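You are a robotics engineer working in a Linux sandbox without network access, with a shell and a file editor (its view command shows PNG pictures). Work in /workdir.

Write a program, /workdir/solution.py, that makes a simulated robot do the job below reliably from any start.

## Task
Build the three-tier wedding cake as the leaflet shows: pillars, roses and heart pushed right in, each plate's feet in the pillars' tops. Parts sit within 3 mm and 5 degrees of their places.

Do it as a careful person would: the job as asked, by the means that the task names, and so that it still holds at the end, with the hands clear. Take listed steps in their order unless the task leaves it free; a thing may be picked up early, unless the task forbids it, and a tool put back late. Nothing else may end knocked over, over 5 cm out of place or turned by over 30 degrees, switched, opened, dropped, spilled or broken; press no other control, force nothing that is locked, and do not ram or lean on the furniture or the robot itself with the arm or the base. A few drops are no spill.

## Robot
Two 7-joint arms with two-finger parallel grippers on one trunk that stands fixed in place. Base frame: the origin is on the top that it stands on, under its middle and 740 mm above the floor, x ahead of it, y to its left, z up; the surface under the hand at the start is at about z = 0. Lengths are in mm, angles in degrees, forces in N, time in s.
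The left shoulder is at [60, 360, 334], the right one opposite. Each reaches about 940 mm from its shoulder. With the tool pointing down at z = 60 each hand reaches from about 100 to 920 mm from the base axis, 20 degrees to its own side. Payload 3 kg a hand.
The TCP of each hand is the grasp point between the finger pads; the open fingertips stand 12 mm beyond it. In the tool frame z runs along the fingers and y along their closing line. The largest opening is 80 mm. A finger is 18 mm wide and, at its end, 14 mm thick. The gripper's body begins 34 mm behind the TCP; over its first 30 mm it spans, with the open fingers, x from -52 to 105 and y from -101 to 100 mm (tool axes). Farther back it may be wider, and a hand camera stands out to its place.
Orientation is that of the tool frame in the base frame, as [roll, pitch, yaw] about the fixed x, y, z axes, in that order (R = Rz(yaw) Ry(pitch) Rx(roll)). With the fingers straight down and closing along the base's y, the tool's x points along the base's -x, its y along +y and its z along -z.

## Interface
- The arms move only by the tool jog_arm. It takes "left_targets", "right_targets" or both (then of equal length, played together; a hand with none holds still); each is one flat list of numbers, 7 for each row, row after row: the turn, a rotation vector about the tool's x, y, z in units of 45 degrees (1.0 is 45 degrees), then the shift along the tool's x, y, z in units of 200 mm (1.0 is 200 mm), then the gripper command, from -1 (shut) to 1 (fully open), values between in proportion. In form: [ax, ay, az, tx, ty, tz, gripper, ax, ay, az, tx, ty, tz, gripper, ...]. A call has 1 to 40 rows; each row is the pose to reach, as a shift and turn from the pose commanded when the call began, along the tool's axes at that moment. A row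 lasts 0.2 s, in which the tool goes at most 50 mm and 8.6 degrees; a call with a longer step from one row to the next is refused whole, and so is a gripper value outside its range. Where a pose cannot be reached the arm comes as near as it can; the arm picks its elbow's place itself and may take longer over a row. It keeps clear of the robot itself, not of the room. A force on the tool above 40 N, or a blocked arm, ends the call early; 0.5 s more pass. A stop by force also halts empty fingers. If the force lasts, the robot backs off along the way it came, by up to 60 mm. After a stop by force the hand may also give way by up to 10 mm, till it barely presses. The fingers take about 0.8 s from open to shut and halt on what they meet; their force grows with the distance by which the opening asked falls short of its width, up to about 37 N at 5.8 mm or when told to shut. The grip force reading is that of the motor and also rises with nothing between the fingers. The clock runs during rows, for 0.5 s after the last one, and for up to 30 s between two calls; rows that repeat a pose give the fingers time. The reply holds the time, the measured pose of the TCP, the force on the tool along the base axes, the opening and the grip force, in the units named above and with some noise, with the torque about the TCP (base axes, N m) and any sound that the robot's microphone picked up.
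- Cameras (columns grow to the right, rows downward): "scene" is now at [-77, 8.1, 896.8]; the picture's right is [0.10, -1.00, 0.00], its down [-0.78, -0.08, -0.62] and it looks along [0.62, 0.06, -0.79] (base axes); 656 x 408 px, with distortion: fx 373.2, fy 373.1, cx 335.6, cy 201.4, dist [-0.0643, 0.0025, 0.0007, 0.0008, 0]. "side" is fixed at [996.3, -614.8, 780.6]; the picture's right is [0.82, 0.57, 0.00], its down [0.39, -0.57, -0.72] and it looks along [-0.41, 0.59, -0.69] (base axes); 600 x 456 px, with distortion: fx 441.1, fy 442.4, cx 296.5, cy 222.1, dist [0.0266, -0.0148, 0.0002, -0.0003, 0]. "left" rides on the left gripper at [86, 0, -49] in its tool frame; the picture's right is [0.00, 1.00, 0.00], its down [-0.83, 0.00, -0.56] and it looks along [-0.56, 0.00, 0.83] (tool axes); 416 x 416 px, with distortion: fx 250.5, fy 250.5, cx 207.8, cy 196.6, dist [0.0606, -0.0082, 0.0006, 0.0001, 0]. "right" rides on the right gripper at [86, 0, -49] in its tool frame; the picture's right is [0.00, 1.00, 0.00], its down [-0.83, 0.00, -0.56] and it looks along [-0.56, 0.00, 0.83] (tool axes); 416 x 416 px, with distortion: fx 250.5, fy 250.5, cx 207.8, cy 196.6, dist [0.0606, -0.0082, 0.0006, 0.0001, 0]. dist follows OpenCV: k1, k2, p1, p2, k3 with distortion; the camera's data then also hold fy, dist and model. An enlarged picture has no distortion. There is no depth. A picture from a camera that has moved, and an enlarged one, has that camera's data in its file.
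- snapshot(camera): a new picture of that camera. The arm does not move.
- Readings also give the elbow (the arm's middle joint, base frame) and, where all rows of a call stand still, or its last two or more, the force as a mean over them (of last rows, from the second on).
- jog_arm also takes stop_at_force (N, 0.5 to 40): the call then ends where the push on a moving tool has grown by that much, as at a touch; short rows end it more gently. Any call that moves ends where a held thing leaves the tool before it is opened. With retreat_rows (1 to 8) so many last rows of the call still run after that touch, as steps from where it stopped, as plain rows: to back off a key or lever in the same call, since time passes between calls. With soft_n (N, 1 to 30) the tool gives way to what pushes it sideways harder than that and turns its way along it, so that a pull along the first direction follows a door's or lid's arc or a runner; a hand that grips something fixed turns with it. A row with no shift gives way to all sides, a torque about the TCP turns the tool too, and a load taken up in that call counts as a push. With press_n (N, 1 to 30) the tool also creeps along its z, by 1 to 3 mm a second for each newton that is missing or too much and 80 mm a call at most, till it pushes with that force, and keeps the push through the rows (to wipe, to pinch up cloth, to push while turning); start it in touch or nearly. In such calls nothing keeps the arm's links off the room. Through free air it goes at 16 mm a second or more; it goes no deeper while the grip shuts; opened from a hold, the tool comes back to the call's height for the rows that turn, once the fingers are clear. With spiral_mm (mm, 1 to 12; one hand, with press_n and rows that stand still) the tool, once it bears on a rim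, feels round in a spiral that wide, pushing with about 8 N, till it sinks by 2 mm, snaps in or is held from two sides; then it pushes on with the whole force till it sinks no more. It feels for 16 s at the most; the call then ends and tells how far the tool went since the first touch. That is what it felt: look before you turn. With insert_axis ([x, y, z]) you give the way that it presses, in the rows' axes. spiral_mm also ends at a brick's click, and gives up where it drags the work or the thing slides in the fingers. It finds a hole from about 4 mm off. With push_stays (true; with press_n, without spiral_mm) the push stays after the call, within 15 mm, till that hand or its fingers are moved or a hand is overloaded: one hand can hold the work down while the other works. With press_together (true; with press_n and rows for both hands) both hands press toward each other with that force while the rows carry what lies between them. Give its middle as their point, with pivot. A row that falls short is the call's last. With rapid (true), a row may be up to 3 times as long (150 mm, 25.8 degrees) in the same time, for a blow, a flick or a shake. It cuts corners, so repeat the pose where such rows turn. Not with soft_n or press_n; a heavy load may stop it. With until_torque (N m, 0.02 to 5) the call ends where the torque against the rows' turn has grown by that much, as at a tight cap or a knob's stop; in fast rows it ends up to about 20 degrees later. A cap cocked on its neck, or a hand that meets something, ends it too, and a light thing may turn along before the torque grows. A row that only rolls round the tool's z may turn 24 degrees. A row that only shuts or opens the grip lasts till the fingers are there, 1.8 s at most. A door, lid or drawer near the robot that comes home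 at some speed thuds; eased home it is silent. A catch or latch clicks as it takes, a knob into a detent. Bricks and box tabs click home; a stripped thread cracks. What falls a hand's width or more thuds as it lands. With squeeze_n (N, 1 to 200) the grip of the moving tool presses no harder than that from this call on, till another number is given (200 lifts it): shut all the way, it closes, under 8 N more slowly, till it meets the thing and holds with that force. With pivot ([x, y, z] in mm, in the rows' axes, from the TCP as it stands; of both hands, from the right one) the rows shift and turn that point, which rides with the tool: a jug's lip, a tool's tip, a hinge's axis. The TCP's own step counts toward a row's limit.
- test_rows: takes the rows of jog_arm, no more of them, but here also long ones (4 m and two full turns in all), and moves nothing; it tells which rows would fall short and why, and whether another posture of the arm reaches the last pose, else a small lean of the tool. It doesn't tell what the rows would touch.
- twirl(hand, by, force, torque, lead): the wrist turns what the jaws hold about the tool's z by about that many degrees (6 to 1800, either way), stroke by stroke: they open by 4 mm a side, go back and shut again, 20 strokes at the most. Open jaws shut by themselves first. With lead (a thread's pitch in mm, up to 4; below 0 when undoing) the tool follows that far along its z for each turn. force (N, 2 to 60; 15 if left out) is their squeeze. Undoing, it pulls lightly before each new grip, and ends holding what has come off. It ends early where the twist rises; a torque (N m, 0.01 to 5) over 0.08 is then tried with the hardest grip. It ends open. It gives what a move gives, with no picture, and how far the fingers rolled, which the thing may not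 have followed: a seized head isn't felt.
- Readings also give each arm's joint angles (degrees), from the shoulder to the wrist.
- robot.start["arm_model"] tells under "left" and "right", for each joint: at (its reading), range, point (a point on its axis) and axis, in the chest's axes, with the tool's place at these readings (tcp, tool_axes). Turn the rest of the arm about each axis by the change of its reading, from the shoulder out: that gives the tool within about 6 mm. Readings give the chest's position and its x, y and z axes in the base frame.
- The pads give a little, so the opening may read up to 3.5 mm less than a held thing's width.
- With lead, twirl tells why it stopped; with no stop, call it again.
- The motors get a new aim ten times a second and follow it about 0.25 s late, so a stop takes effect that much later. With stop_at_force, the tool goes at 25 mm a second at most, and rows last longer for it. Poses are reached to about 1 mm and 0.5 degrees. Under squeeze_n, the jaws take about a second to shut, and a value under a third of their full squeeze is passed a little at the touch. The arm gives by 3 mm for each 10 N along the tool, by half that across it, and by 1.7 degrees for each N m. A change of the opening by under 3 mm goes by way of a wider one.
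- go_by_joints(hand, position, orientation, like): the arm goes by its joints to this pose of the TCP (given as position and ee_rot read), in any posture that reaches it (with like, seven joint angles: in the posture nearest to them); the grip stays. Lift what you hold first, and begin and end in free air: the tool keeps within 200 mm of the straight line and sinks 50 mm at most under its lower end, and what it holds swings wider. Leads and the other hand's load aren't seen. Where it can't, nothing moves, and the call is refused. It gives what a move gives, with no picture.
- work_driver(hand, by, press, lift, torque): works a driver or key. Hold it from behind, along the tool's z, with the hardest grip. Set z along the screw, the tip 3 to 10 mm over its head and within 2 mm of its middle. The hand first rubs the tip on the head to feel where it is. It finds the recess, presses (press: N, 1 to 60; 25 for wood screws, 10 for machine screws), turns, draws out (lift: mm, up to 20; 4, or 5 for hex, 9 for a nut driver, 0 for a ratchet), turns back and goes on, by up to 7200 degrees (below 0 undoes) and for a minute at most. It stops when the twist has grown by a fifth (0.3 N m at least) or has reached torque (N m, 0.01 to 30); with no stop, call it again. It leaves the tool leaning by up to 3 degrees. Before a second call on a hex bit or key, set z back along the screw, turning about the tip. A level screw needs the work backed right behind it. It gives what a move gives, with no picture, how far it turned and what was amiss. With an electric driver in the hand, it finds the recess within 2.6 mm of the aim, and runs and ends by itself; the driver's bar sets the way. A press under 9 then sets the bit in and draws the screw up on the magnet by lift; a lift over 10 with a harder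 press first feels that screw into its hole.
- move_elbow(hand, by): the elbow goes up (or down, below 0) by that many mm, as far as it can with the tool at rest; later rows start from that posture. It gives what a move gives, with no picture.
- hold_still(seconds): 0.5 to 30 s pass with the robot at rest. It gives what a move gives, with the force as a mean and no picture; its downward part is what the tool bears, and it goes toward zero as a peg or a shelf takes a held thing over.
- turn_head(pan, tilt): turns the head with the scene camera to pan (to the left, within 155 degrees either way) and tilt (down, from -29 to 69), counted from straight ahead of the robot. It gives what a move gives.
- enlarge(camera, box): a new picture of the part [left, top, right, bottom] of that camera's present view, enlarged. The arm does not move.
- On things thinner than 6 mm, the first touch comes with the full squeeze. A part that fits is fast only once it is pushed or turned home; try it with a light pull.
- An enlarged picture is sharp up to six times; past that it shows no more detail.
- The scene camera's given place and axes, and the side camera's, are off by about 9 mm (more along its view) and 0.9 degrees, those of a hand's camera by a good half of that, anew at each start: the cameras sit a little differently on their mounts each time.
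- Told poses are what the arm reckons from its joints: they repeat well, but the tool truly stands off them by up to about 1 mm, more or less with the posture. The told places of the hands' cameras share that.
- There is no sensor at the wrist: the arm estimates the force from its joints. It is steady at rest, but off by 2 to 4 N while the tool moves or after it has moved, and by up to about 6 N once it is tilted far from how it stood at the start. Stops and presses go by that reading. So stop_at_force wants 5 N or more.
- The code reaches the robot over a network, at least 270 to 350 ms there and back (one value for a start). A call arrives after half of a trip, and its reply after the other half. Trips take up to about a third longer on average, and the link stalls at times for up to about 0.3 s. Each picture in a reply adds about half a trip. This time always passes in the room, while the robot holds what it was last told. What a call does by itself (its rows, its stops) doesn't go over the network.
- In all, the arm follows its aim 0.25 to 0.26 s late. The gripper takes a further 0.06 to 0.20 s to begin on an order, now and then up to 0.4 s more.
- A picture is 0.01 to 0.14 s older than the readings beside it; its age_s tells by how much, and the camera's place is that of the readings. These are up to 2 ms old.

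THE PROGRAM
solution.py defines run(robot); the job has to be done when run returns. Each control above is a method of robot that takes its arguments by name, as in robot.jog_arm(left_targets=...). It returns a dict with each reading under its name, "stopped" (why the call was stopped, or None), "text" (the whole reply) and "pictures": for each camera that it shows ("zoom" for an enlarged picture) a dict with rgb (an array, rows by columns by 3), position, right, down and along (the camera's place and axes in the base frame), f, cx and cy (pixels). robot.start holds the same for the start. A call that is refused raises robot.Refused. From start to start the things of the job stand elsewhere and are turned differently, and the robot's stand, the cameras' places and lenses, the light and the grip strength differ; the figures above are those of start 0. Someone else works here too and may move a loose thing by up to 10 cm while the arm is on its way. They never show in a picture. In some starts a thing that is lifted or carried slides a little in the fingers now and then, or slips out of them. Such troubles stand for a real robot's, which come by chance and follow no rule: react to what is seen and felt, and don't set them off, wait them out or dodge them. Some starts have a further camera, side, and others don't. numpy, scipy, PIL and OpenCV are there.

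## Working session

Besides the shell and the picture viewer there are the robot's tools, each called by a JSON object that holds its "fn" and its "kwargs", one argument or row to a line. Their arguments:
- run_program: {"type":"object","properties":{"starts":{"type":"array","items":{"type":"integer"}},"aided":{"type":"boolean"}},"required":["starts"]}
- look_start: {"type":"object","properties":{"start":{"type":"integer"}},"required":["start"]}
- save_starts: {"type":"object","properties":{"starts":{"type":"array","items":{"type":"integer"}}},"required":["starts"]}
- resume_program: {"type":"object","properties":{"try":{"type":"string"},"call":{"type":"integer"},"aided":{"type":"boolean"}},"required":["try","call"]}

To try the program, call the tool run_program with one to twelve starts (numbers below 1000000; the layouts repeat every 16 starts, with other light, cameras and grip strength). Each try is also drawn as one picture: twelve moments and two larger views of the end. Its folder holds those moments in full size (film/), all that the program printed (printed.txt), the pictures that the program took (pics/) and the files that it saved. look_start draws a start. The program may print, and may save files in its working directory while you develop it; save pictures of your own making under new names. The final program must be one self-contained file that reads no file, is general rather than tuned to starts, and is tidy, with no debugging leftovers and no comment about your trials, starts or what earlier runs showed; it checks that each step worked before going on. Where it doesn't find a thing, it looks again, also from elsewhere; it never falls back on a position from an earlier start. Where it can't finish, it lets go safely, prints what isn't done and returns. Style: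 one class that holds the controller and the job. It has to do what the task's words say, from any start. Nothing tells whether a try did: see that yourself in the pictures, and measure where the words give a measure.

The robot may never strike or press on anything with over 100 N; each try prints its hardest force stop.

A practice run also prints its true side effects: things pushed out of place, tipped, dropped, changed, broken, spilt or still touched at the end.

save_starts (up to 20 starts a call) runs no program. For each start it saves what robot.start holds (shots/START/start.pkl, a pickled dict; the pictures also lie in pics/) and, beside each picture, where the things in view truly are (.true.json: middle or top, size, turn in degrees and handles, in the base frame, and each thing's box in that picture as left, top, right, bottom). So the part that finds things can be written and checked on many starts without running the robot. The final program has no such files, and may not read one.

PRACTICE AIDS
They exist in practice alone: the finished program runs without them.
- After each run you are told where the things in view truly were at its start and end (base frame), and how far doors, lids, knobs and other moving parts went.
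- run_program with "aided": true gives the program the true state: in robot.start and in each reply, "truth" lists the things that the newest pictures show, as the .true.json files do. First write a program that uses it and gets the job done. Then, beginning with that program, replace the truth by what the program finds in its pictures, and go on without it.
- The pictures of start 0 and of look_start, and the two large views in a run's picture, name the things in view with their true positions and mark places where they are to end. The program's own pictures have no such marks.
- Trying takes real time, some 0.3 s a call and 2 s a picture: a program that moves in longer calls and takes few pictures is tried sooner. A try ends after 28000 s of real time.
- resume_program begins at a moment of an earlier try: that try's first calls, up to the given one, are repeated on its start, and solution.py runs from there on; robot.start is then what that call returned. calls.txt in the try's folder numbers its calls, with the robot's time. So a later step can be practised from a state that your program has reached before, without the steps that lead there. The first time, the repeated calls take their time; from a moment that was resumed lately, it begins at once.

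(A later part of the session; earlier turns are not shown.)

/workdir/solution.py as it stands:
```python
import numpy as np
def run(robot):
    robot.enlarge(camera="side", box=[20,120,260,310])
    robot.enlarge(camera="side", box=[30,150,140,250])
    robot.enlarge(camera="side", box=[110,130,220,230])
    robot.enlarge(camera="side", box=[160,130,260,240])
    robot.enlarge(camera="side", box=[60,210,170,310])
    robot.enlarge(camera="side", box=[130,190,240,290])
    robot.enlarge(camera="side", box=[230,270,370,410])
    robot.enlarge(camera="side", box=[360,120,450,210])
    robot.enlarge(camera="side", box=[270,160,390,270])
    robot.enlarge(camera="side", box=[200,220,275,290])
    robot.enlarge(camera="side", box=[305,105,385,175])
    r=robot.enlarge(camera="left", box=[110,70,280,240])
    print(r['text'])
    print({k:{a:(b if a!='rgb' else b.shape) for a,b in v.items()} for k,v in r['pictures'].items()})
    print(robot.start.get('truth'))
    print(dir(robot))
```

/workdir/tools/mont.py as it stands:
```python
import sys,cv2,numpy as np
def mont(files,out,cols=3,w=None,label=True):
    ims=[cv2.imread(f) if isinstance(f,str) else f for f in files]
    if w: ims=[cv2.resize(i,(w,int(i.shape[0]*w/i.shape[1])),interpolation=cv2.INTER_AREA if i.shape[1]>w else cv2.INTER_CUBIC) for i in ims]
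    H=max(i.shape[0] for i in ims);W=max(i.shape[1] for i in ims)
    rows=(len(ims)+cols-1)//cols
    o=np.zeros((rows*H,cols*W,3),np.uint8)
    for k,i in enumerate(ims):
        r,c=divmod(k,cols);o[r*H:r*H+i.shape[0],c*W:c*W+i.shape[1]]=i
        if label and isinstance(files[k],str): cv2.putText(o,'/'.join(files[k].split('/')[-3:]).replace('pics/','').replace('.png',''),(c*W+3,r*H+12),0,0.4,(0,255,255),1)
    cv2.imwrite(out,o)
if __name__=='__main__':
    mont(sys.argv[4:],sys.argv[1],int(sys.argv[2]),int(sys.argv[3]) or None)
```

View /tmp/m.png

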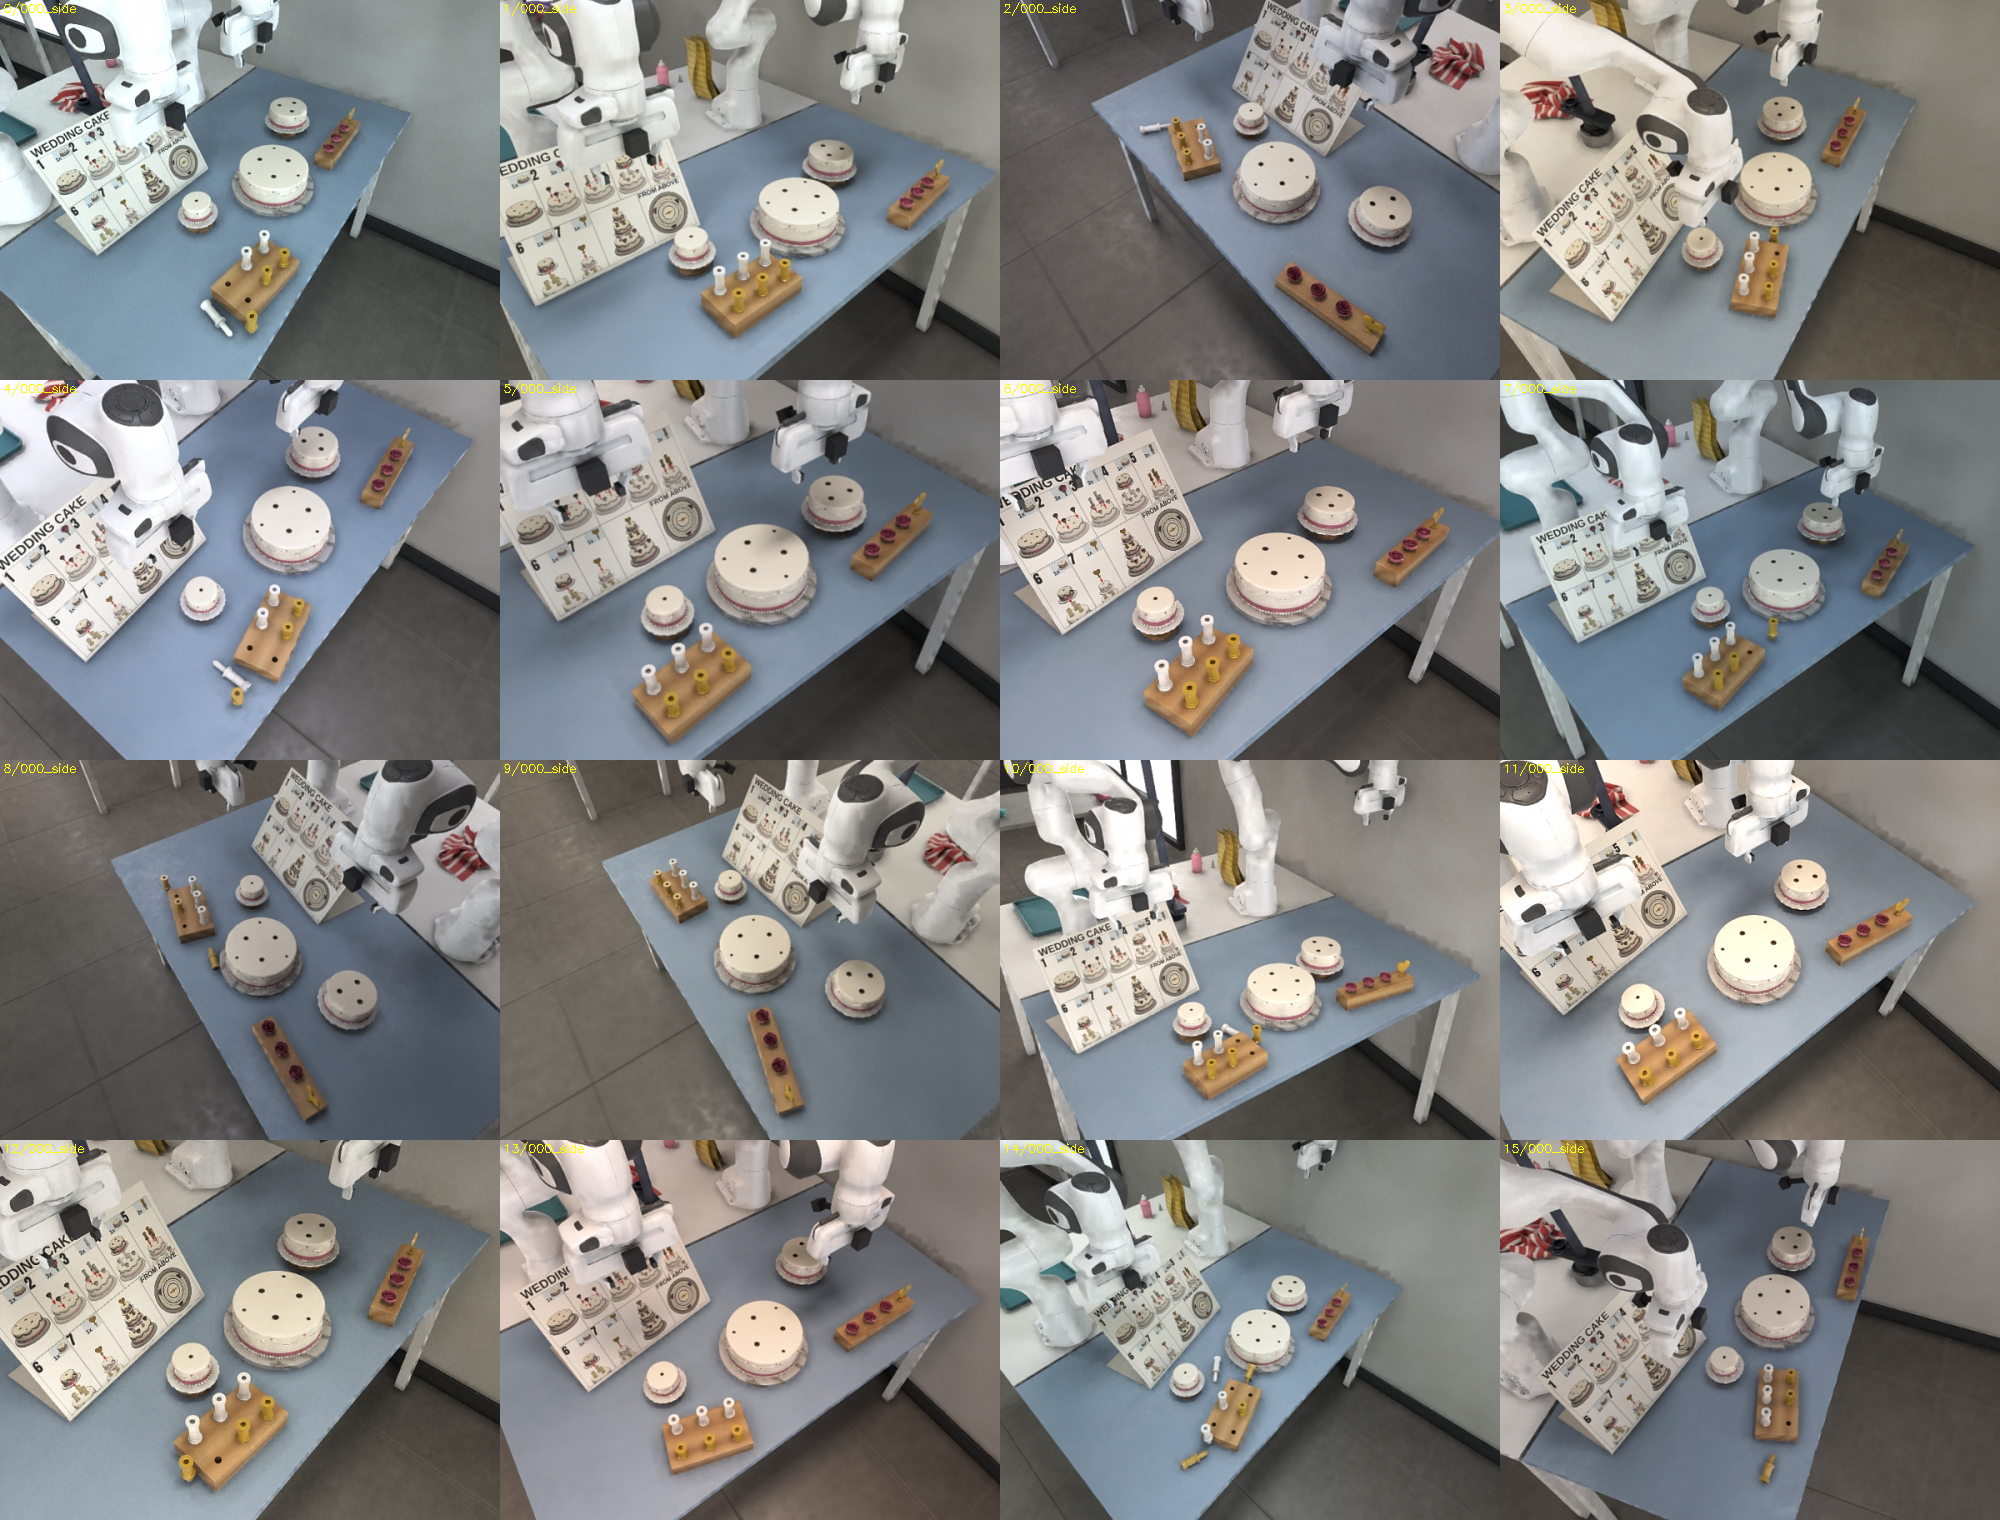

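View /tmp/m2.png

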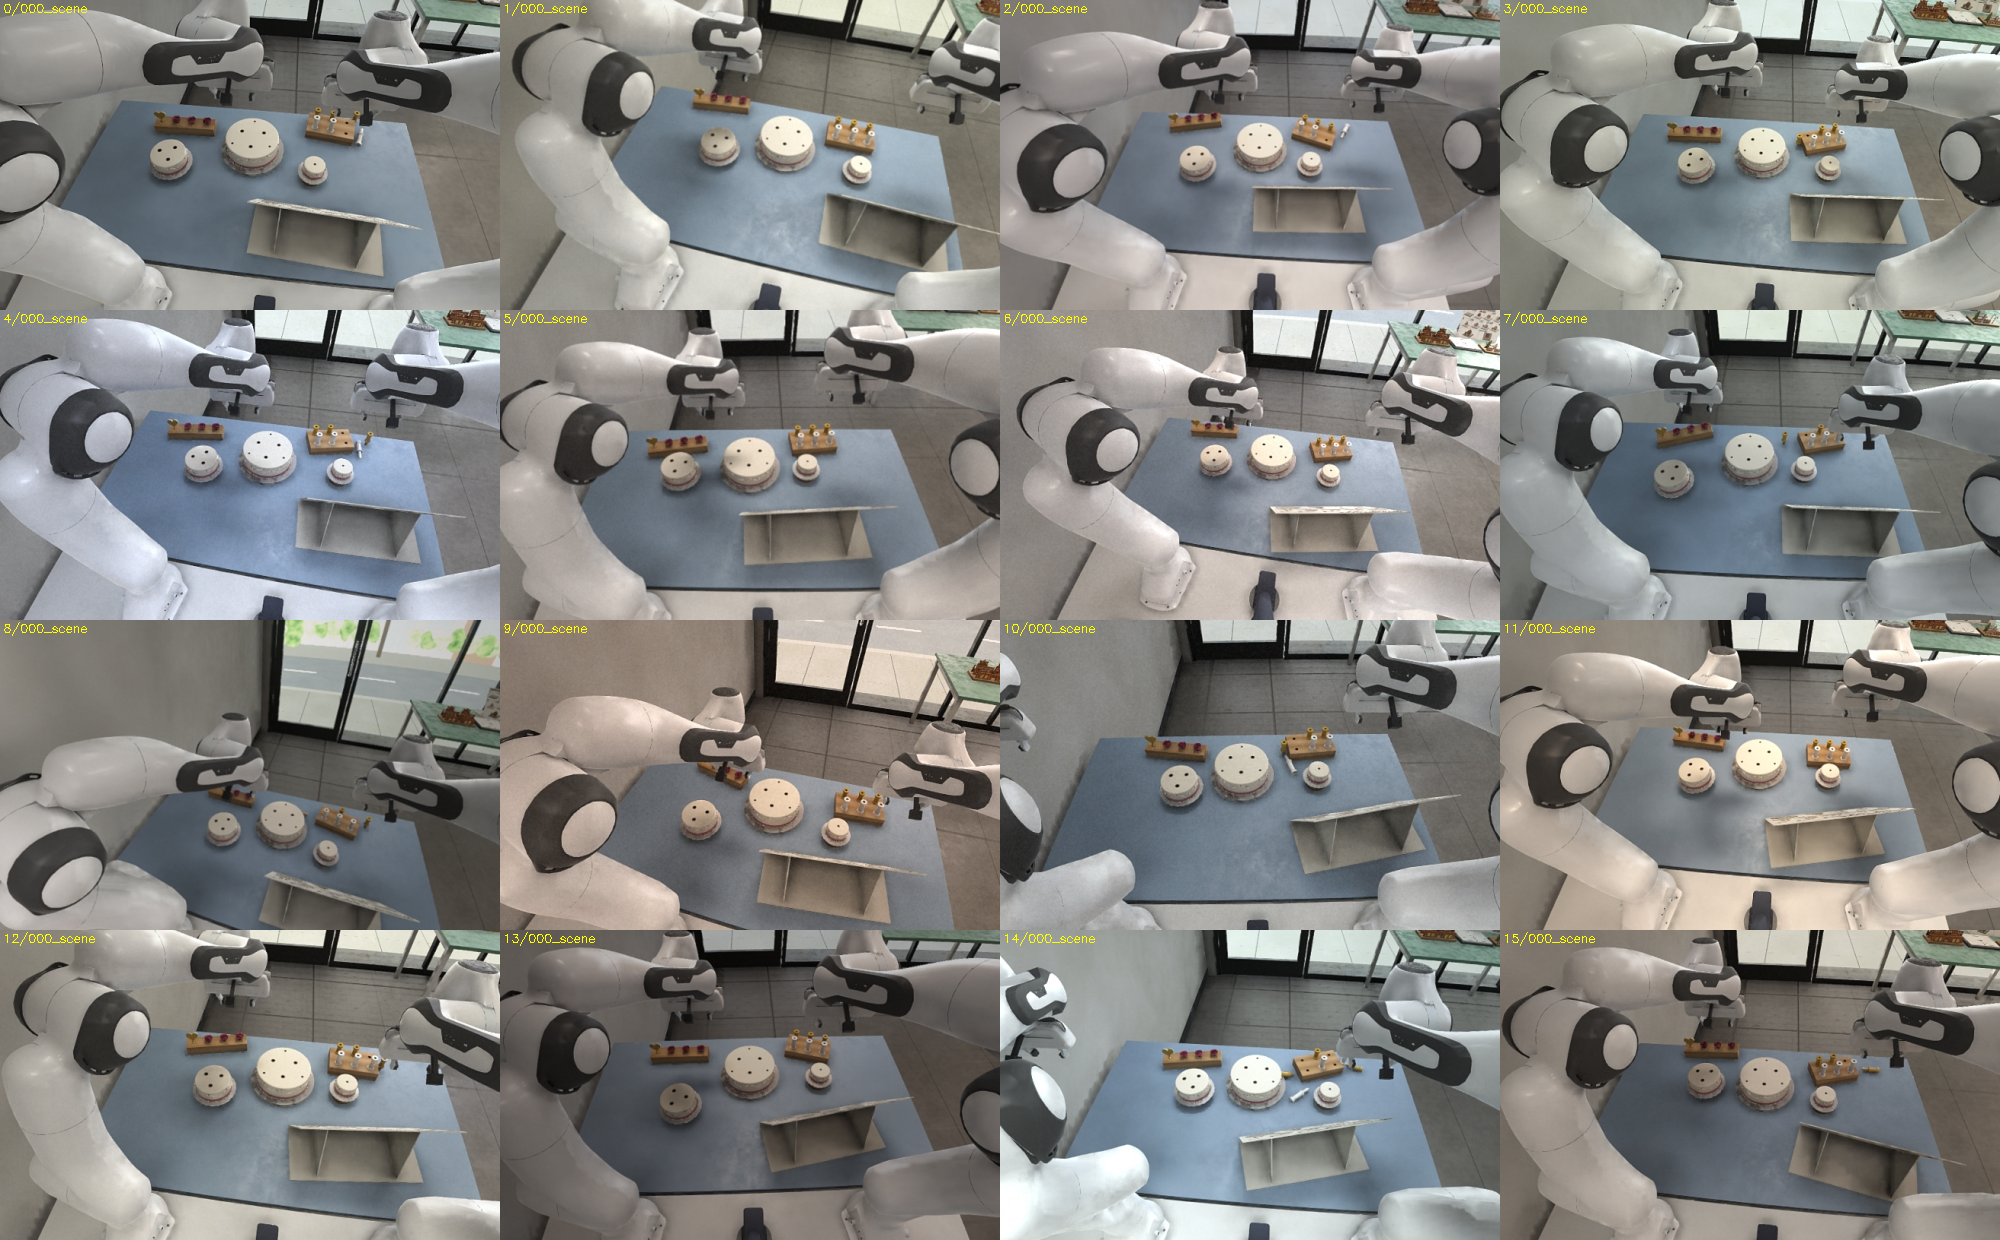

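```bash
cd /workdir; cat > tools/base.py <<'E'
import time, pickle, json
import numpy as np, cv2
from scipy.spatial.transform import Rotation as Rot
def Rz(a): return Rot.from_euler('z',a,degrees=True).as_matrix()
def Ry(a): return Rot.from_euler('y',a,degrees=True).as_matrix()
def Rx(a): return Rot.from_euler('x',a,degrees=True).as_matrix()
DOWN=np.diag([-1.,1,-1])
def proj(c,P):
    P=np.atleast_2d(P)-c['position']
    z=P@c['along'];x=P@c['right']/z;y=P@c['down']/z
    if 'dist' in c:
        k1,k2,p1,p2,k3=c['dist'];r=x*x+y*y;k=1+k1*r+k2*r*r+k3*r**3
        x,y=x*k+2*p1*x*y+p2*(r+2*x*x),y*k+p1*(r+2*y*y)+2*p2*x*y
    return np.c_[c['cx']+c['f']*x,c['cy']+c.get('fy',c['f'])*y]
class B:
    def __init__(s,robot):
        s.r=robot;s.last=robot.start;s.cams=dict(robot.start['pictures']);s.cmd={h:s.pose(h) for h in('left','right')}
        s.grip={h:s.last[h+'_finger_gap'] for h in('left','right')}
    def pose(s,h): return np.array(s.last[h+'_position']),Rot.from_euler('xyz',s.last[h+'_ee_rot'],degrees=True).as_matrix()
    def call(s,name,**k):
        t=time.time();r=getattr(s.r,name)(**k)
        if 'left_position' in r: s.last=r
        for n,p in r.get('pictures',{}).items():
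            if n!='zoom': s.cams[n]=p
        print('#',name,'real %.1f'%(time.time()-t),'t',r.get('time_s'),list(r.get('pictures',{})),r.get('stopped'))
        return r
    def rows(s,h,way,n=None,step=45,turn=8):
        p0,R0=s.cmd[h];out=[];p,R=p0,R0
        for q,Q,g in way:
            q=np.array(q,float);rv=Rot.from_matrix(R.T@Q).as_rotvec()
            k=n or max(1,int(np.ceil(max(np.linalg.norm(q-p)/step,np.degrees(np.linalg.norm(rv))/turn))))
            for i in range(1,k+1):
                pi=p+(q-p)*i/k;Ri=R@Rot.from_rotvec(rv*i/k).as_matrix()
                out.append(np.r_[np.degrees(Rot.from_matrix(R0.T@Ri).as_rotvec())/45,R0.T@(pi-p0)/200,np.clip(g/40-1,-1,1)])
            p,R=q,Q
        return out
    def move(s,goals,hold=1,step=45,turn=8,**k):
        rows={}
        for h,way in goals.items():
            way=[(w[0],w[1],w[2] if len(w)>2 else s.grip[h]) for w in way];goals[h]=way
            rows[h]=s.rows(h,way,step=step,turn=turn)
        n=max(len(r) for r in rows.values())+hold
        a={h+'_targets':[float(v) for r in rr+[rr[-1]]*(n-len(rr)) for v in r] for h,rr in rows.items()}
        r=s.call('jog_arm',**a,**k)
        for h,way in goals.items():
            s.cmd[h]=(np.array(way[-1][0],float),way[-1][1]);s.grip[h]=way[-1][2]
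            p,R=s.pose(h)
            print('  ',h,'at',p,'err',np.round(p-s.cmd[h][0],1),np.round(np.degrees(Rot.from_matrix(R@s.cmd[h][1].T).as_rotvec()),2),'F',r[h+'_wrist_force'],'M',r[h+'_moment'],'gap',r[h+'_finger_gap'],r[h+'_finger_force'],'q',r[h+'_joint angles'])
            if r['stopped'] or 'press_n' in k: s.cmd[h]=(p,R)
        extra=[l for l in r['text'].split('\n') if not l.startswith(('left_','right_','chest','head pan','time_s'))]
        if extra: print('   >>',' | '.join(extra))
        return r
    def zoom(s,cam,P,size):
        c=s.cams[cam];u=proj(c,P)[0];H,W=c['rgb'].shape[:2]
        w=size*c['f']/((np.array(P)-c['position'])@c['along'])/2;h=w*H/W
        box=[max(0,u[0]-w),max(0,u[1]-h),min(W,u[0]+w),min(H,u[1]+h)]
        return s.call('enlarge',camera=cam,box=[int(round(v)) for v in box])['pictures']['zoom']
    def truth(s,name): return [t for t in s.r.start['truth'] if name in t['name']]
E
cat > /tmp/e1.py <<'E'
def run(robot):
    b=B(robot)
    r=b.move({'right':[([620,-480,330],DOWN)],'left':[([600,330,250],DOWN)]})
    print(r['text']); print(r.keys())
    L=b.truth('leaflet')[0]['centre']
    for dy in(-130,0,130):
        for dz in (-60,60):
            b.zoom('side',[L[0]+40-dz*0.4,L[1]+dy,130+dz],210)
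    b.move({'right':[([680,-250,200],Rz(-50)@DOWN)]})
    b.zoom('side',[680,-250,230],260)
    b.zoom('side',[680,-250,210],130)
    b.move({'right':[([680,-250,200],Rz(40)@DOWN)]})
    b.zoom('side',[680,-250,230],260)
    b.zoom('side',[680,-250,210],130)
    r=b.call('snapshot',camera='right');print(r['text'])
    r=b.call('go_by_joints',hand='right',position=[680,-250,250],orientation=[180,0,180]);print(r['text'])
    b.cmd['right']=b.pose('right')
    r=b.call('test_rows',right_targets=[0,1,0,0,0,0,1,0,-1,0,0,0,0,1]);print(r['text'],r.keys())
    r=b.call('hold_still',seconds=0.5);print(r['text'])
E
cat tools/base.py /tmp/e1.py > solution.py
```

```text
(no output)
```

{"fn": "run_program", "kwargs": {
  "starts": [6],
  "aided": true
}}

```text
start 6: the program ran to its end; ended at 18 s after 17 calls; force stops 0; side effects: none; picture: runs/003_start6/film.png
truly, at the start (base frame, mm): middle cake tier middle [533.0, 310.0, 62.0], turned 106.0 degrees; top cake tier middle [534.0, -223.0, 57.0], turned 86.0 degrees; heart topper middle [749.0, 473.0, 60.0], turned 94.0 degrees; tall white pillar middle [694.0, -311.0, 56.0], turned 105.0 degrees; short gold pillar middle [752.0, -296.0, 53.0], turned 105.0 degrees; sugar rose middle [763.0, 281.0, 47.0], turned 94.0 degrees; tall white pillar middle [678.0, -250.0, 56.0], turned 105.0 degrees; short gold pillar middle [736.0, -235.0, 53.0], turned 105.0 degrees; sugar rose middle [758.0, 345.0, 47.0], turned 94.0 degrees; tall white pillar middle [662.0, -189.0, 56.0], turned 105.0 degrees; short gold pillar middle [720.0, -174.0, 53.0], turned 105.0 degrees; sugar rose middle [753.0, 409.0, 47.0], turned 94.0 degrees; bottom cake tier middle [615.0, 50.0, 44.0], turned 90.0 degrees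; wide wooden riser middle [533.0, 310.0, 18.0], turned 106.0 degrees; narrow wooden riser middle [534.0, -223.0, 18.0], turned 86.0 degrees; wedding cake leaflet middle [295.0, -197.0, 133.0], turned 99.0 degrees
truly, at the end (base frame, mm): middle cake tier middle [533.0, 310.0, 62.0], turned 106.0 degrees; top cake tier middle [534.0, -223.0, 57.0], turned 86.0 degrees; heart topper middle [749.0, 473.0, 60.0], turned 94.0 degrees; tall white pillar middle [694.0, -311.0, 56.0], turned 105.0 degrees; short gold pillar middle [752.0, -296.0, 53.0], turned 105.0 degrees; sugar rose middle [763.0, 281.0, 47.0], turned 94.0 degrees; tall white pillar middle [678.0, -250.0, 56.0], turned 105.0 degrees; short gold pillar middle [736.0, -235.0, 53.0], turned 105.0 degrees; sugar rose middle [758.0, 345.0, 47.0], turned 94.0 degrees; tall white pillar middle [662.0, -189.0, 56.0], turned 105.0 degrees; short gold pillar middle [720.0, -174.0, 53.0], turned 105.0 degrees; sugar rose middle [753.0, 409.0, 47.0], turned 94.0 degrees; pillar block middle [707.0, -242.0, 22.0], turned 105.0 degrees; wide wooden riser middle [533.0, 310.0, 18.0], turned 106.0 degrees; narrow wooden riser middle [534.0, -223.0, 18.0], turned 86.0 degrees; flower block middle [756.0, 377.0, 22.0], turned 94.0 degrees
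al 1.0 t None ['zoom'] None
# jog_arm real 2.1 t 7.8 [] None
   right at [ 679.9 -249.9  200. ] err [-0.1  0.1  0. ] [ 0.08  0.06 -0.2 ] F [-0.5, 0.1, 0.4] M [-0.03, -0.09, -0.23] gap 80.0 0.1 q [12.4, 22.4, -2.5, 108.3, 1.4, 49.3, 59.3]
   >> right joints allow a turn about the tool's z of: [90.0, -300.0]
# enlarge real 1.5 t None ['zoom'] None
# enlarge real 1.4 t None ['zoom'] None
# jog_arm real 3.5 t 12.4 [] None
   right at [ 680.1 -250.2  199.9] err [ 0.1 -0.2 -0.1] [ 0.23  0.19 -0.1 ] F [0.4, 0.2, 0.7] M [-0.08, 0.01, -0.13] gap 80.0 0.1 q [0.1, 22.9, 10.7, 108.1, -5.1, 49.7, -26.6]
   >> right joints allow a turn about the tool's z of: [180.0, -210.0]
# enlarge real 1.9 t None ['zoom'] None
# enlarge real 1.2 t None ['zoom'] None
# snapshot real 1.3 t None ['right'] None
taken
# go_by_joints real 1.4 t 15.8 [] None
time_s: 15.8
left_position: [600.4, 330.2, 249.7]
left_ee_rot: [180.0, 0.0, -179.9]
left_wrist_force: [2.4, 0.9, -0.4]
left_moment: [-0.1, 0.23, -0.01]
left_finger_gap: 80.0
left_finger_force: 0.1
left_joint angles: [5.0, 4.5, -1.9, 125.8, 0.2, 49.6, 3.1]
left_elbow: [166.9, 353.0, 642.9]
right_position: [679.7, -249.5, 250.0]
right_ee_rot: [-179.9, 0.2, 179.8]
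right_wrist_force: [0.2, 1.6, -0.2]
right_moment: [-0.18, -0.14, -0.31]
right_finger_gap: 80.0
right_finger_force: 0.0
right_joint angles: [26.6, 19.3, -18.0, 106.2, 7.0, 55.4, 5.8]
right_elbow: [230.9, -303.1, 606.0]
chest position: [-0.1, 0.1, 333.9]
chest axes: [[1.0, 0.0, 0.0], [0.0, 1.0, 0.0], [0.0, 0.0, 1.0]]
head pan, tilt: [8.9, 52.8]
# test_rows real 0.4 t None [] None
every row is in reach dict_keys(['stopped', 'text', 'every row is in reach', 'truth', 'pictures'])
# hold_still real 0.9 t 17.5 [] None
time_s: 17.5
left_position: [600.4, 330.1, 249.7]
left_ee_rot: [180.0, 0.0, -179.9]
left_wrist_force: [1.6, 0.7, 0.2]
left_mean force: [1.86, 0.83, -0.11]
left_moment: [-0.08, 0.1, -0.02]
left_finger_gap: 80.0
left_finger_force: 0.1
left_joint angles: [5.0, 4.5, -1.9, 125.8, 0.2, 49.6, 3.1]
left_elbow: [166.9, 353.0, 642.9]
right_position: [679.7, -249.7, 249.9]
right_ee_rot: [-179.9, 0.1, 179.9]
right_wrist_force: [0.4, 1.6, -0.1]
right_mean force: [0.49, 1.58, -0.17]
right_moment: [-0.21, -0.07, -0.33]
right_finger_gap: 80.0
right_finger_force: 0.1
right_joint angles: [26.5, 19.3, -18.0, 106.2, 7.0, 55.5, 5.6]
right_elbow: [230.9, -303.1, 606.0]
chest position: [-0.1, 0.1, 333.9]
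chest axes: [[1.0, 0.0, 0.0], [0.0, 1.0, 0.0], [0.0, 0.0, 1.0]]
head pan, tilt: [8.9, 52.8]
```

```bash
cd /workdir; d=$(ls -d runs/* | tail -1); cat $d/printed.txt | cut -c1-400; ls $d/pics/*.png | tr '\n' ' '
```

```text
# jog_arm real 1.3 t 2.0 [] None
   right at [ 620.1 -480.6  329.6] err [ 0.1 -0.6 -0.4] [-0.1  0.1  0. ] F [0.8, 1.8, 0.6] M [-0.23, 0.09, -0.13] gap 80.0 0.1 q [-4.7, 4.5, -7.6, 113.3, 0.5, 62.3, -12.5]
   left at [599.6 330.1 249.9] err [-0.4  0.1 -0.1] [0.  0.  0.1] F [1.5, -0.1, -0.5] M [0.06, 0.15, -0.12] gap 80.0 0.1 q [5.0, 4.4, -1.8, 126.0, 0.2, 49.6, 3.1]
   >> left joints allow a turn about the tool's z of: [210.0, -110.0] | right joints allow a turn about the tool's z of: [130.0, -190.0]
time_s: 2.0
left_position: [599.6, 330.1, 249.9]
left_ee_rot: [180.0, 0.0, -179.9]
left_wrist_force: [1.5, -0.1, -0.5]
left_moment: [0.06, 0.15, -0.12]
left_finger_gap: 80.0
left_finger_force: 0.1
left_joint angles: [5.0, 4.4, -1.8, 126.0, 0.2, 49.6, 3.1]
left_elbow: [166.0, 352.8, 643.0]
right_position: [620.1, -480.6, 329.6]
right_ee_rot: [-179.9, -0.1, -180.0]
right_wrist_force: [0.8, 1.8, 0.6]
right_moment: [-0.23, 0.09, -0.13]
right_finger_gap: 80.0
right_finger_force: 0.1
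right_joint angles: [-4.7, 4.5, -7.6, 113.3, 0.5, 62.3, -12.5]
right_elbow: [165.1, -380.0, 643.1]
left joints allow a turn about the tool's z of: [210.0, -110.0]
right joints allow a turn about the tool's z of: [130.0, -190.0]
chest position: [0.0, 0.1, 333.9]
chest axes: [[1.0, 0.0001, 0.0], [-0.0001, 1.0, 0.0], [0.0, 0.0, 1.0]]
head pan, tilt: [8.9, 52.8]
dict_keys(['stopped', 'text', 'time_s', 'left_position', 'left_ee_rot', 'left_wrist_force', 'left_moment', 'left_finger_gap', 'left_finger_force', 'left_joint angles', 'left_elbow', 'right_position', 'right_ee_rot', 'right_wrist_force', 'right_moment', 'right_finger_gap', 'right_finger_force', 'right_joint angles', 'right_elbow', "left joints allow a turn about the tool's z of", "right joints allo
# enlarge real 1.4 t None ['zoom'] None
# enlarge real 1.5 t None ['zoom'] None
# enlarge real 1.2 t None ['zoom'] None
# enlarge real 1.3 t None ['zoom'] None
# enlarge real 1.2 t None ['zoom'] None
# enlarge real 1.0 t None ['zoom'] None
# jog_arm real 2.1 t 7.8 [] None
   right at [ 679.9 -249.9  200. ] err [-0.1  0.1  0. ] [ 0.08  0.06 -0.2 ] F [-0.5, 0.1, 0.4] M [-0.03, -0.09, -0.23] gap 80.0 0.1 q [12.4, 22.4, -2.5, 108.3, 1.4, 49.3, 59.3]
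   >> right joints allow a turn about the tool's z of: [90.0, -300.0]
# enlarge real 1.5 t None ['zoom'] None
# enlarge real 1.4 t None ['zoom'] None
# jog_arm real 3.5 t 12.4 [] None
   right at [ 680.1 -250.2  199.9] err [ 0.1 -0.2 -0.1] [ 0.23  0.19 -0.1 ] F [0.4, 0.2, 0.7] M [-0.08, 0.01, -0.13] gap 80.0 0.1 q [0.1, 22.9, 10.7, 108.1, -5.1, 49.7, -26.6]
   >> right joints allow a turn about the tool's z of: [180.0, -210.0]
# enlarge real 1.9 t None ['zoom'] None
# enlarge real 1.2 t None ['zoom'] None
# snapshot real 1.3 t None ['right'] None
taken
# go_by_joints real 1.4 t 15.8 [] None
time_s: 15.8
left_position: [600.4, 330.2, 249.7]
left_ee_rot: [180.0, 0.0, -179.9]
left_wrist_force: [2.4, 0.9, -0.4]
left_moment: [-0.1, 0.23, -0.01]
left_finger_gap: 80.0
left_finger_force: 0.1
left_joint angles: [5.0, 4.5, -1.9, 125.8, 0.2, 49.6, 3.1]
left_elbow: [166.9, 353.0, 642.9]
right_position: [679.7, -249.5, 250.0]
right_ee_rot: [-179.9, 0.2, 179.8]
right_wrist_force: [0.2, 1.6, -0.2]
right_moment: [-0.18, -0.14, -0.31]
right_finger_gap: 80.0
right_finger_force: 0.0
right_joint angles: [26.6, 19.3, -18.0, 106.2, 7.0, 55.4, 5.8]
right_elbow: [230.9, -303.1, 606.0]
chest position: [-0.1, 0.1, 333.9]
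chest axes: [[1.0, 0.0, 0.0], [0.0, 1.0, 0.0], [0.0, 0.0, 1.0]]
head pan, tilt: [8.9, 52.8]
# test_rows real 0.4 t None [] None
every row is in reach dict_keys(['stopped', 'text', 'every row is in reach', 'truth', 'pictures'])
# hold_still real 0.9 t 17.5 [] None
time_s: 17.5
left_position: [600.4, 330.1, 249.7]
left_ee_rot: [180.0, 0.0, -179.9]
left_wrist_force: [1.6, 0.7, 0.2]
left_mean force: [1.86, 0.83, -0.11]
left_moment: [-0.08, 0.1, -0.02]
left_finger_gap: 80.0
left_finger_force: 0.1
left_joint angles: [5.0, 4.5, -1.9, 125.8, 0.2, 49.6, 3.1]
left_elbow: [166.9, 353.0, 642.9]
right_position: [679.7, -249.7, 249.9]
right_ee_rot: [-179.9, 0.1, 179.9]
right_wrist_force: [0.4, 1.6, -0.1]
right_mean force: [0.49, 1.58, -0.17]
right_moment: [-0.21, -0.07, -0.33]
right_finger_gap: 80.0
right_finger_force: 0.1
right_joint angles: [26.5, 19.3, -18.0, 106.2, 7.0, 55.5, 5.6]
right_elbow: [230.9, -303.1, 606.0]
chest position: [-0.1, 0.1, 333.9]
chest axes: [[1.0, 0.0, 0.0], [0.0, 1.0, 0.0], [0.0, 0.0, 1.0]]
head pan, tilt: [8.9, 52.8]
runs/003_start6/pics/000_left.png runs/003_start6/pics/000_right.png runs/003_start6/pics/000_scene.png runs/003_start6/pics/000_side.png runs/003_start6/pics/002_zoom.png runs/003_start6/pics/003_zoom.png runs/003_start6/pics/004_zoom.png runs/003_start6/pics/005_zoom.png runs/003_start6/pics/006_zoom.png runs/003_start6/pics/007_zoom.png runs/003_start6/pics/010_zoom.png runs/003_start6/pics/011_zoom.png runs/003_start6/pics/014_zoom.png runs/003_start6/pics/015_zoom.png runs/003_start6/pics/016_right.png 
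```

```bash
cd /workdir; cat > tools/lib.py <<'E'
import sys,json,glob,numpy as np,cv2
sys.path.insert(0,'/workdir/tools')
from base import proj,Rz,Ry,Rx,DOWN,Rot
from mont import mont
def load(p):
    c=json.load(open(p.replace('.png','.json')))
    c={k:(np.array(v,float) if isinstance(v,list) else v) for k,v in c.items()}
    c['rgb']=cv2.imread(p)[:,:,::-1].copy();return c
def warp(c,o,u,v,w,h):
    X,Y=np.meshgrid(np.arange(w),np.arange(h))
    P=np.array(o)+X.reshape(-1,1)*np.array(u)+Y.reshape(-1,1)*np.array(v)
    q=proj(c,P).astype(np.float32).reshape(h,w,2)
    return cv2.remap(c['rgb'],q[...,0],q[...,1],cv2.INTER_LINEAR)
E
python3 - <<'E'
import sys;sys.path.insert(0,'/workdir/tools')
from lib import *
R=Rz(9)
ex=R@[0,1,0];t=np.radians(24)
dn=R@np.array([np.sin(t),0,-np.cos(t)])
o=np.array([295,-197,0])+R@[96,0,0]-ex*230-dn*310
out=np.zeros((1000,1400,3),np.uint8)
for i in range(2,8):
    w=warp(load(f'runs/003_start6/pics/00{i}_zoom.png'),o,ex/3,dn/3,1400,1000)
    m=cv2.erode((w.sum(2)>0).astype(np.uint8),np.ones((5,5)))>0
    out[m]=w[m]
cv2.imwrite('/tmp/m.png',out[:,:,::-1])
mont([f'runs/003_start6/pics/0{i}_zoom.png' for i in (10,11,14,15)],'/tmp/m2.png',2)
E
```

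```text
(no output)
```

View /tmp/m.png

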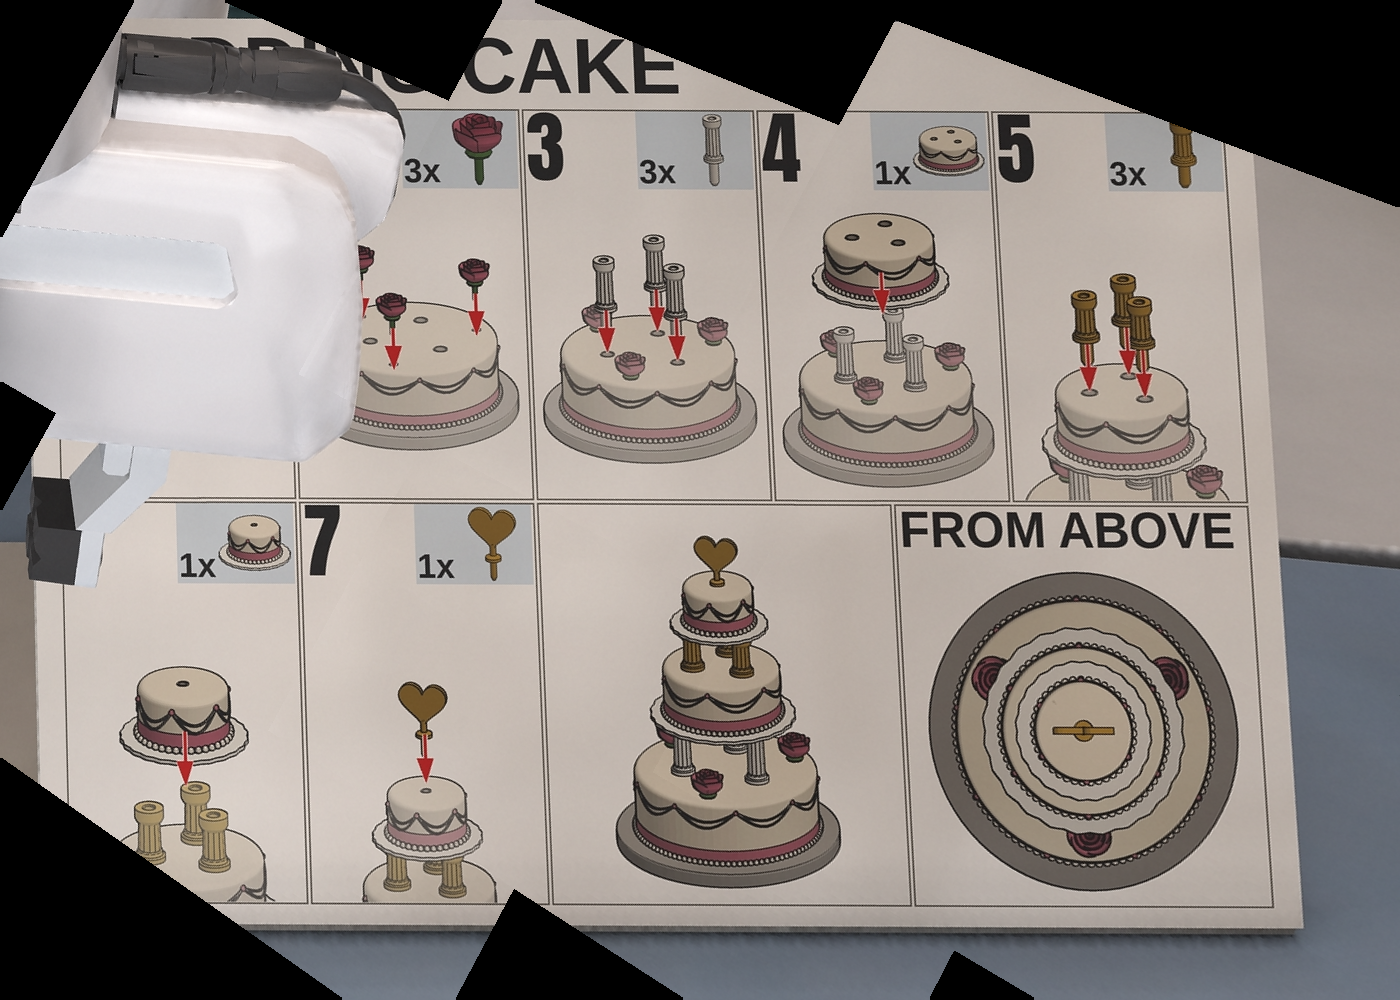

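View /tmp/m2.png

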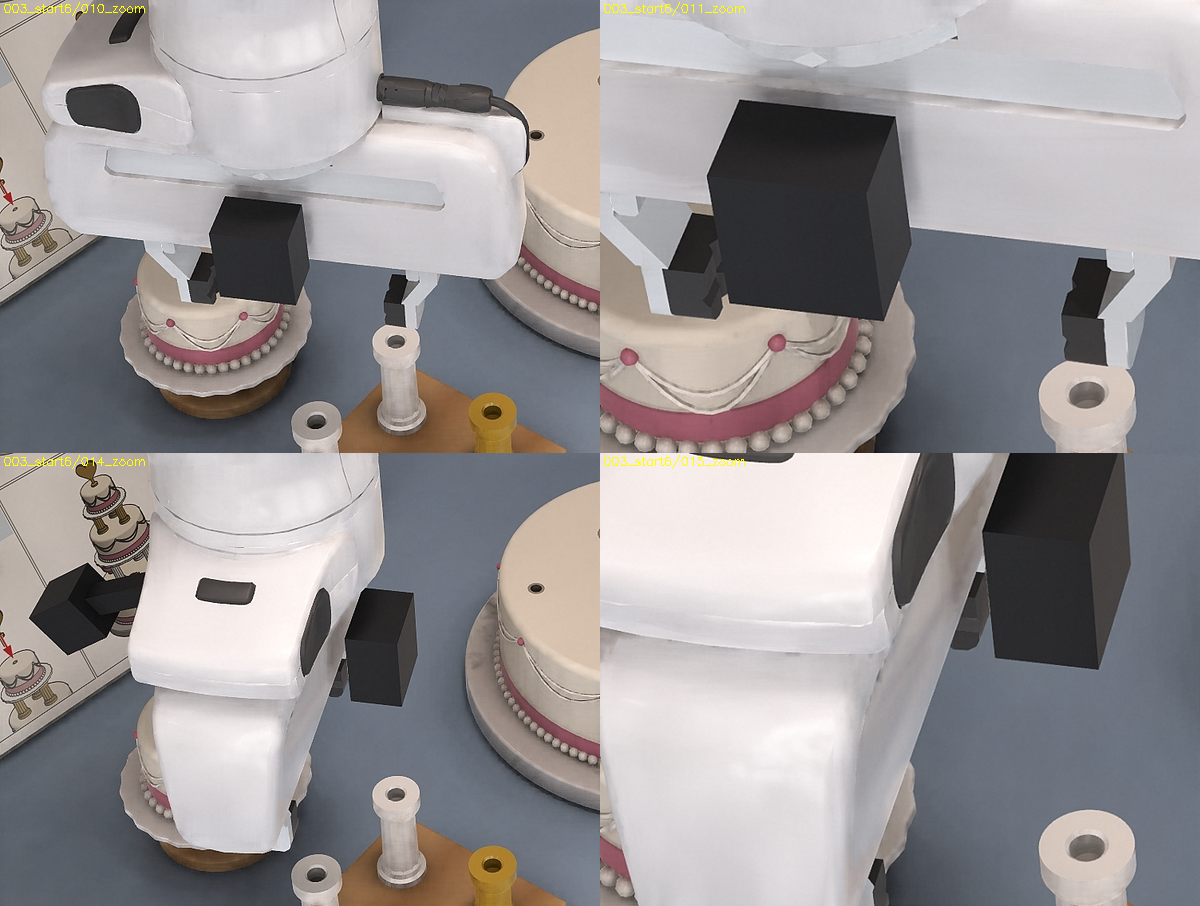

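```bash
cd /workdir; cat >> tools/base.py <<'E'
    def mount(s,h):
        c=s.r.start['pictures'][h];p=np.array(s.r.start[h+'_position']);R=Rot.from_euler('xyz',s.r.start[h+'_ee_rot'],degrees=True).as_matrix()
        return R.T@(c['position']-p),R.T@np.c_[c['right'],c['down'],c['along']]
    def viewpose(s,h,P,dist,yaw,tilt):
        t,C=s.mount(h);R=Rz(yaw)@Ry(-tilt)@DOWN
        return np.array(P)-dist*(R@C[:,2])-R@t,R
    def shot(s,h,P,size,tag=''):
        t,C=s.mount(h);p,R=s.pose(h);C=R@C
        s.cams[h]=dict(s.cams[h],position=p+R@t,right=C[:,0],down=C[:,1],along=C[:,2])
        z=s.zoom(h,P,size);s.log=getattr(s,'log',[])+[dict(tag=tag,hand=h,p=p,R=R,pic=z,last={k:v for k,v in s.last.items() if k not in('pictures','text')})]
        pickle.dump(s.log,open('log.pkl','wb'));return z
    def go(s,h,p,R,g=None,**k):
        g=s.grip[h] if g is None else g
        n=len(s.rows(h,[(p,R,g)]))
        if n>36:
            p0,R0=s.cmd[h];s.move({h:[((p0+p)/2,R0@Rot.from_rotvec(Rot.from_matrix(R0.T@R).as_rotvec()/2).as_matrix(),g)]})
        return s.move({h:[(p,R,g)]},hold=2,**k)
E
cat > /tmp/e1.py <<'E'
def run(robot):
    b=B(robot)
    print(b.mount('left'),b.mount('right'))
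    b.move({'right':[([620,-480,330],DOWN)]})
    C=np.array([615,50,88.])
    for d,yaw,tilt in [(260,0,-25),(260,-70,-20),(260,-130,-15),(230,-70,10),(260,60,-20),(330,0,0)]:
        b.go('left',*b.viewpose('left',C,d,yaw,tilt)); b.shot('left',C,230,'bot')
    M=np.array([533,310,95.])
    b.go('left',*b.viewpose('left',M,220,0,-30)); b.shot('left',M-[0,0,20],170,'mid')
    b.go('left',*b.viewpose('left',M-[0,0,50],250,0,25)); b.shot('left',M-[0,0,40],190,'mid')
    b.go('left',[620,330,250],DOWN)
    F=np.array([753,409,60.])
    b.go('left',*b.viewpose('left',F,200,0,0)); b.shot('left',F,70,'rose');b.shot('left',[749,473,70],80,'heart')
    G=np.array([620,-130,330.])
    b.go('left',[620,200,400],DOWN)
    b.go('left',*b.viewpose('left',G,300,-90,55.8))
    for yaw in (0,90):
        b.go('right',G-[0,0,30],Rz(yaw)@DOWN); b.shot('left',G+[0,0,30],300,'hand');b.shot('left',G-[0,0,15],130,'hand')
    b.go('right',G-[0,0,30],Rz(90)@DOWN,0);b.shot('left',G-[0,0,15],100,'hand');b.call('snapshot',camera='right')
    b.go('left',[620,330,400],DOWN)
    b.go('right',[620,-100,300],DOWN,80)
    for d,yaw,tilt in [(260,0,-25),(260,70,-20),(260,130,-15),(230,70,10),(260,-50,-20),(330,30,0)]:
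        b.go('right',*b.viewpose('right',C,d,yaw,tilt)); b.shot('right',C,230,'bot')
    T=np.array([534,-223,85.])
    b.go('right',[600,-200,300],DOWN,80)
    b.go('right',*b.viewpose('right',T,220,60,-30)); b.shot('right',T-[0,0,20],120,'top')
E
cat tools/base.py /tmp/e1.py > solution.py
```

```text
(no output)
```

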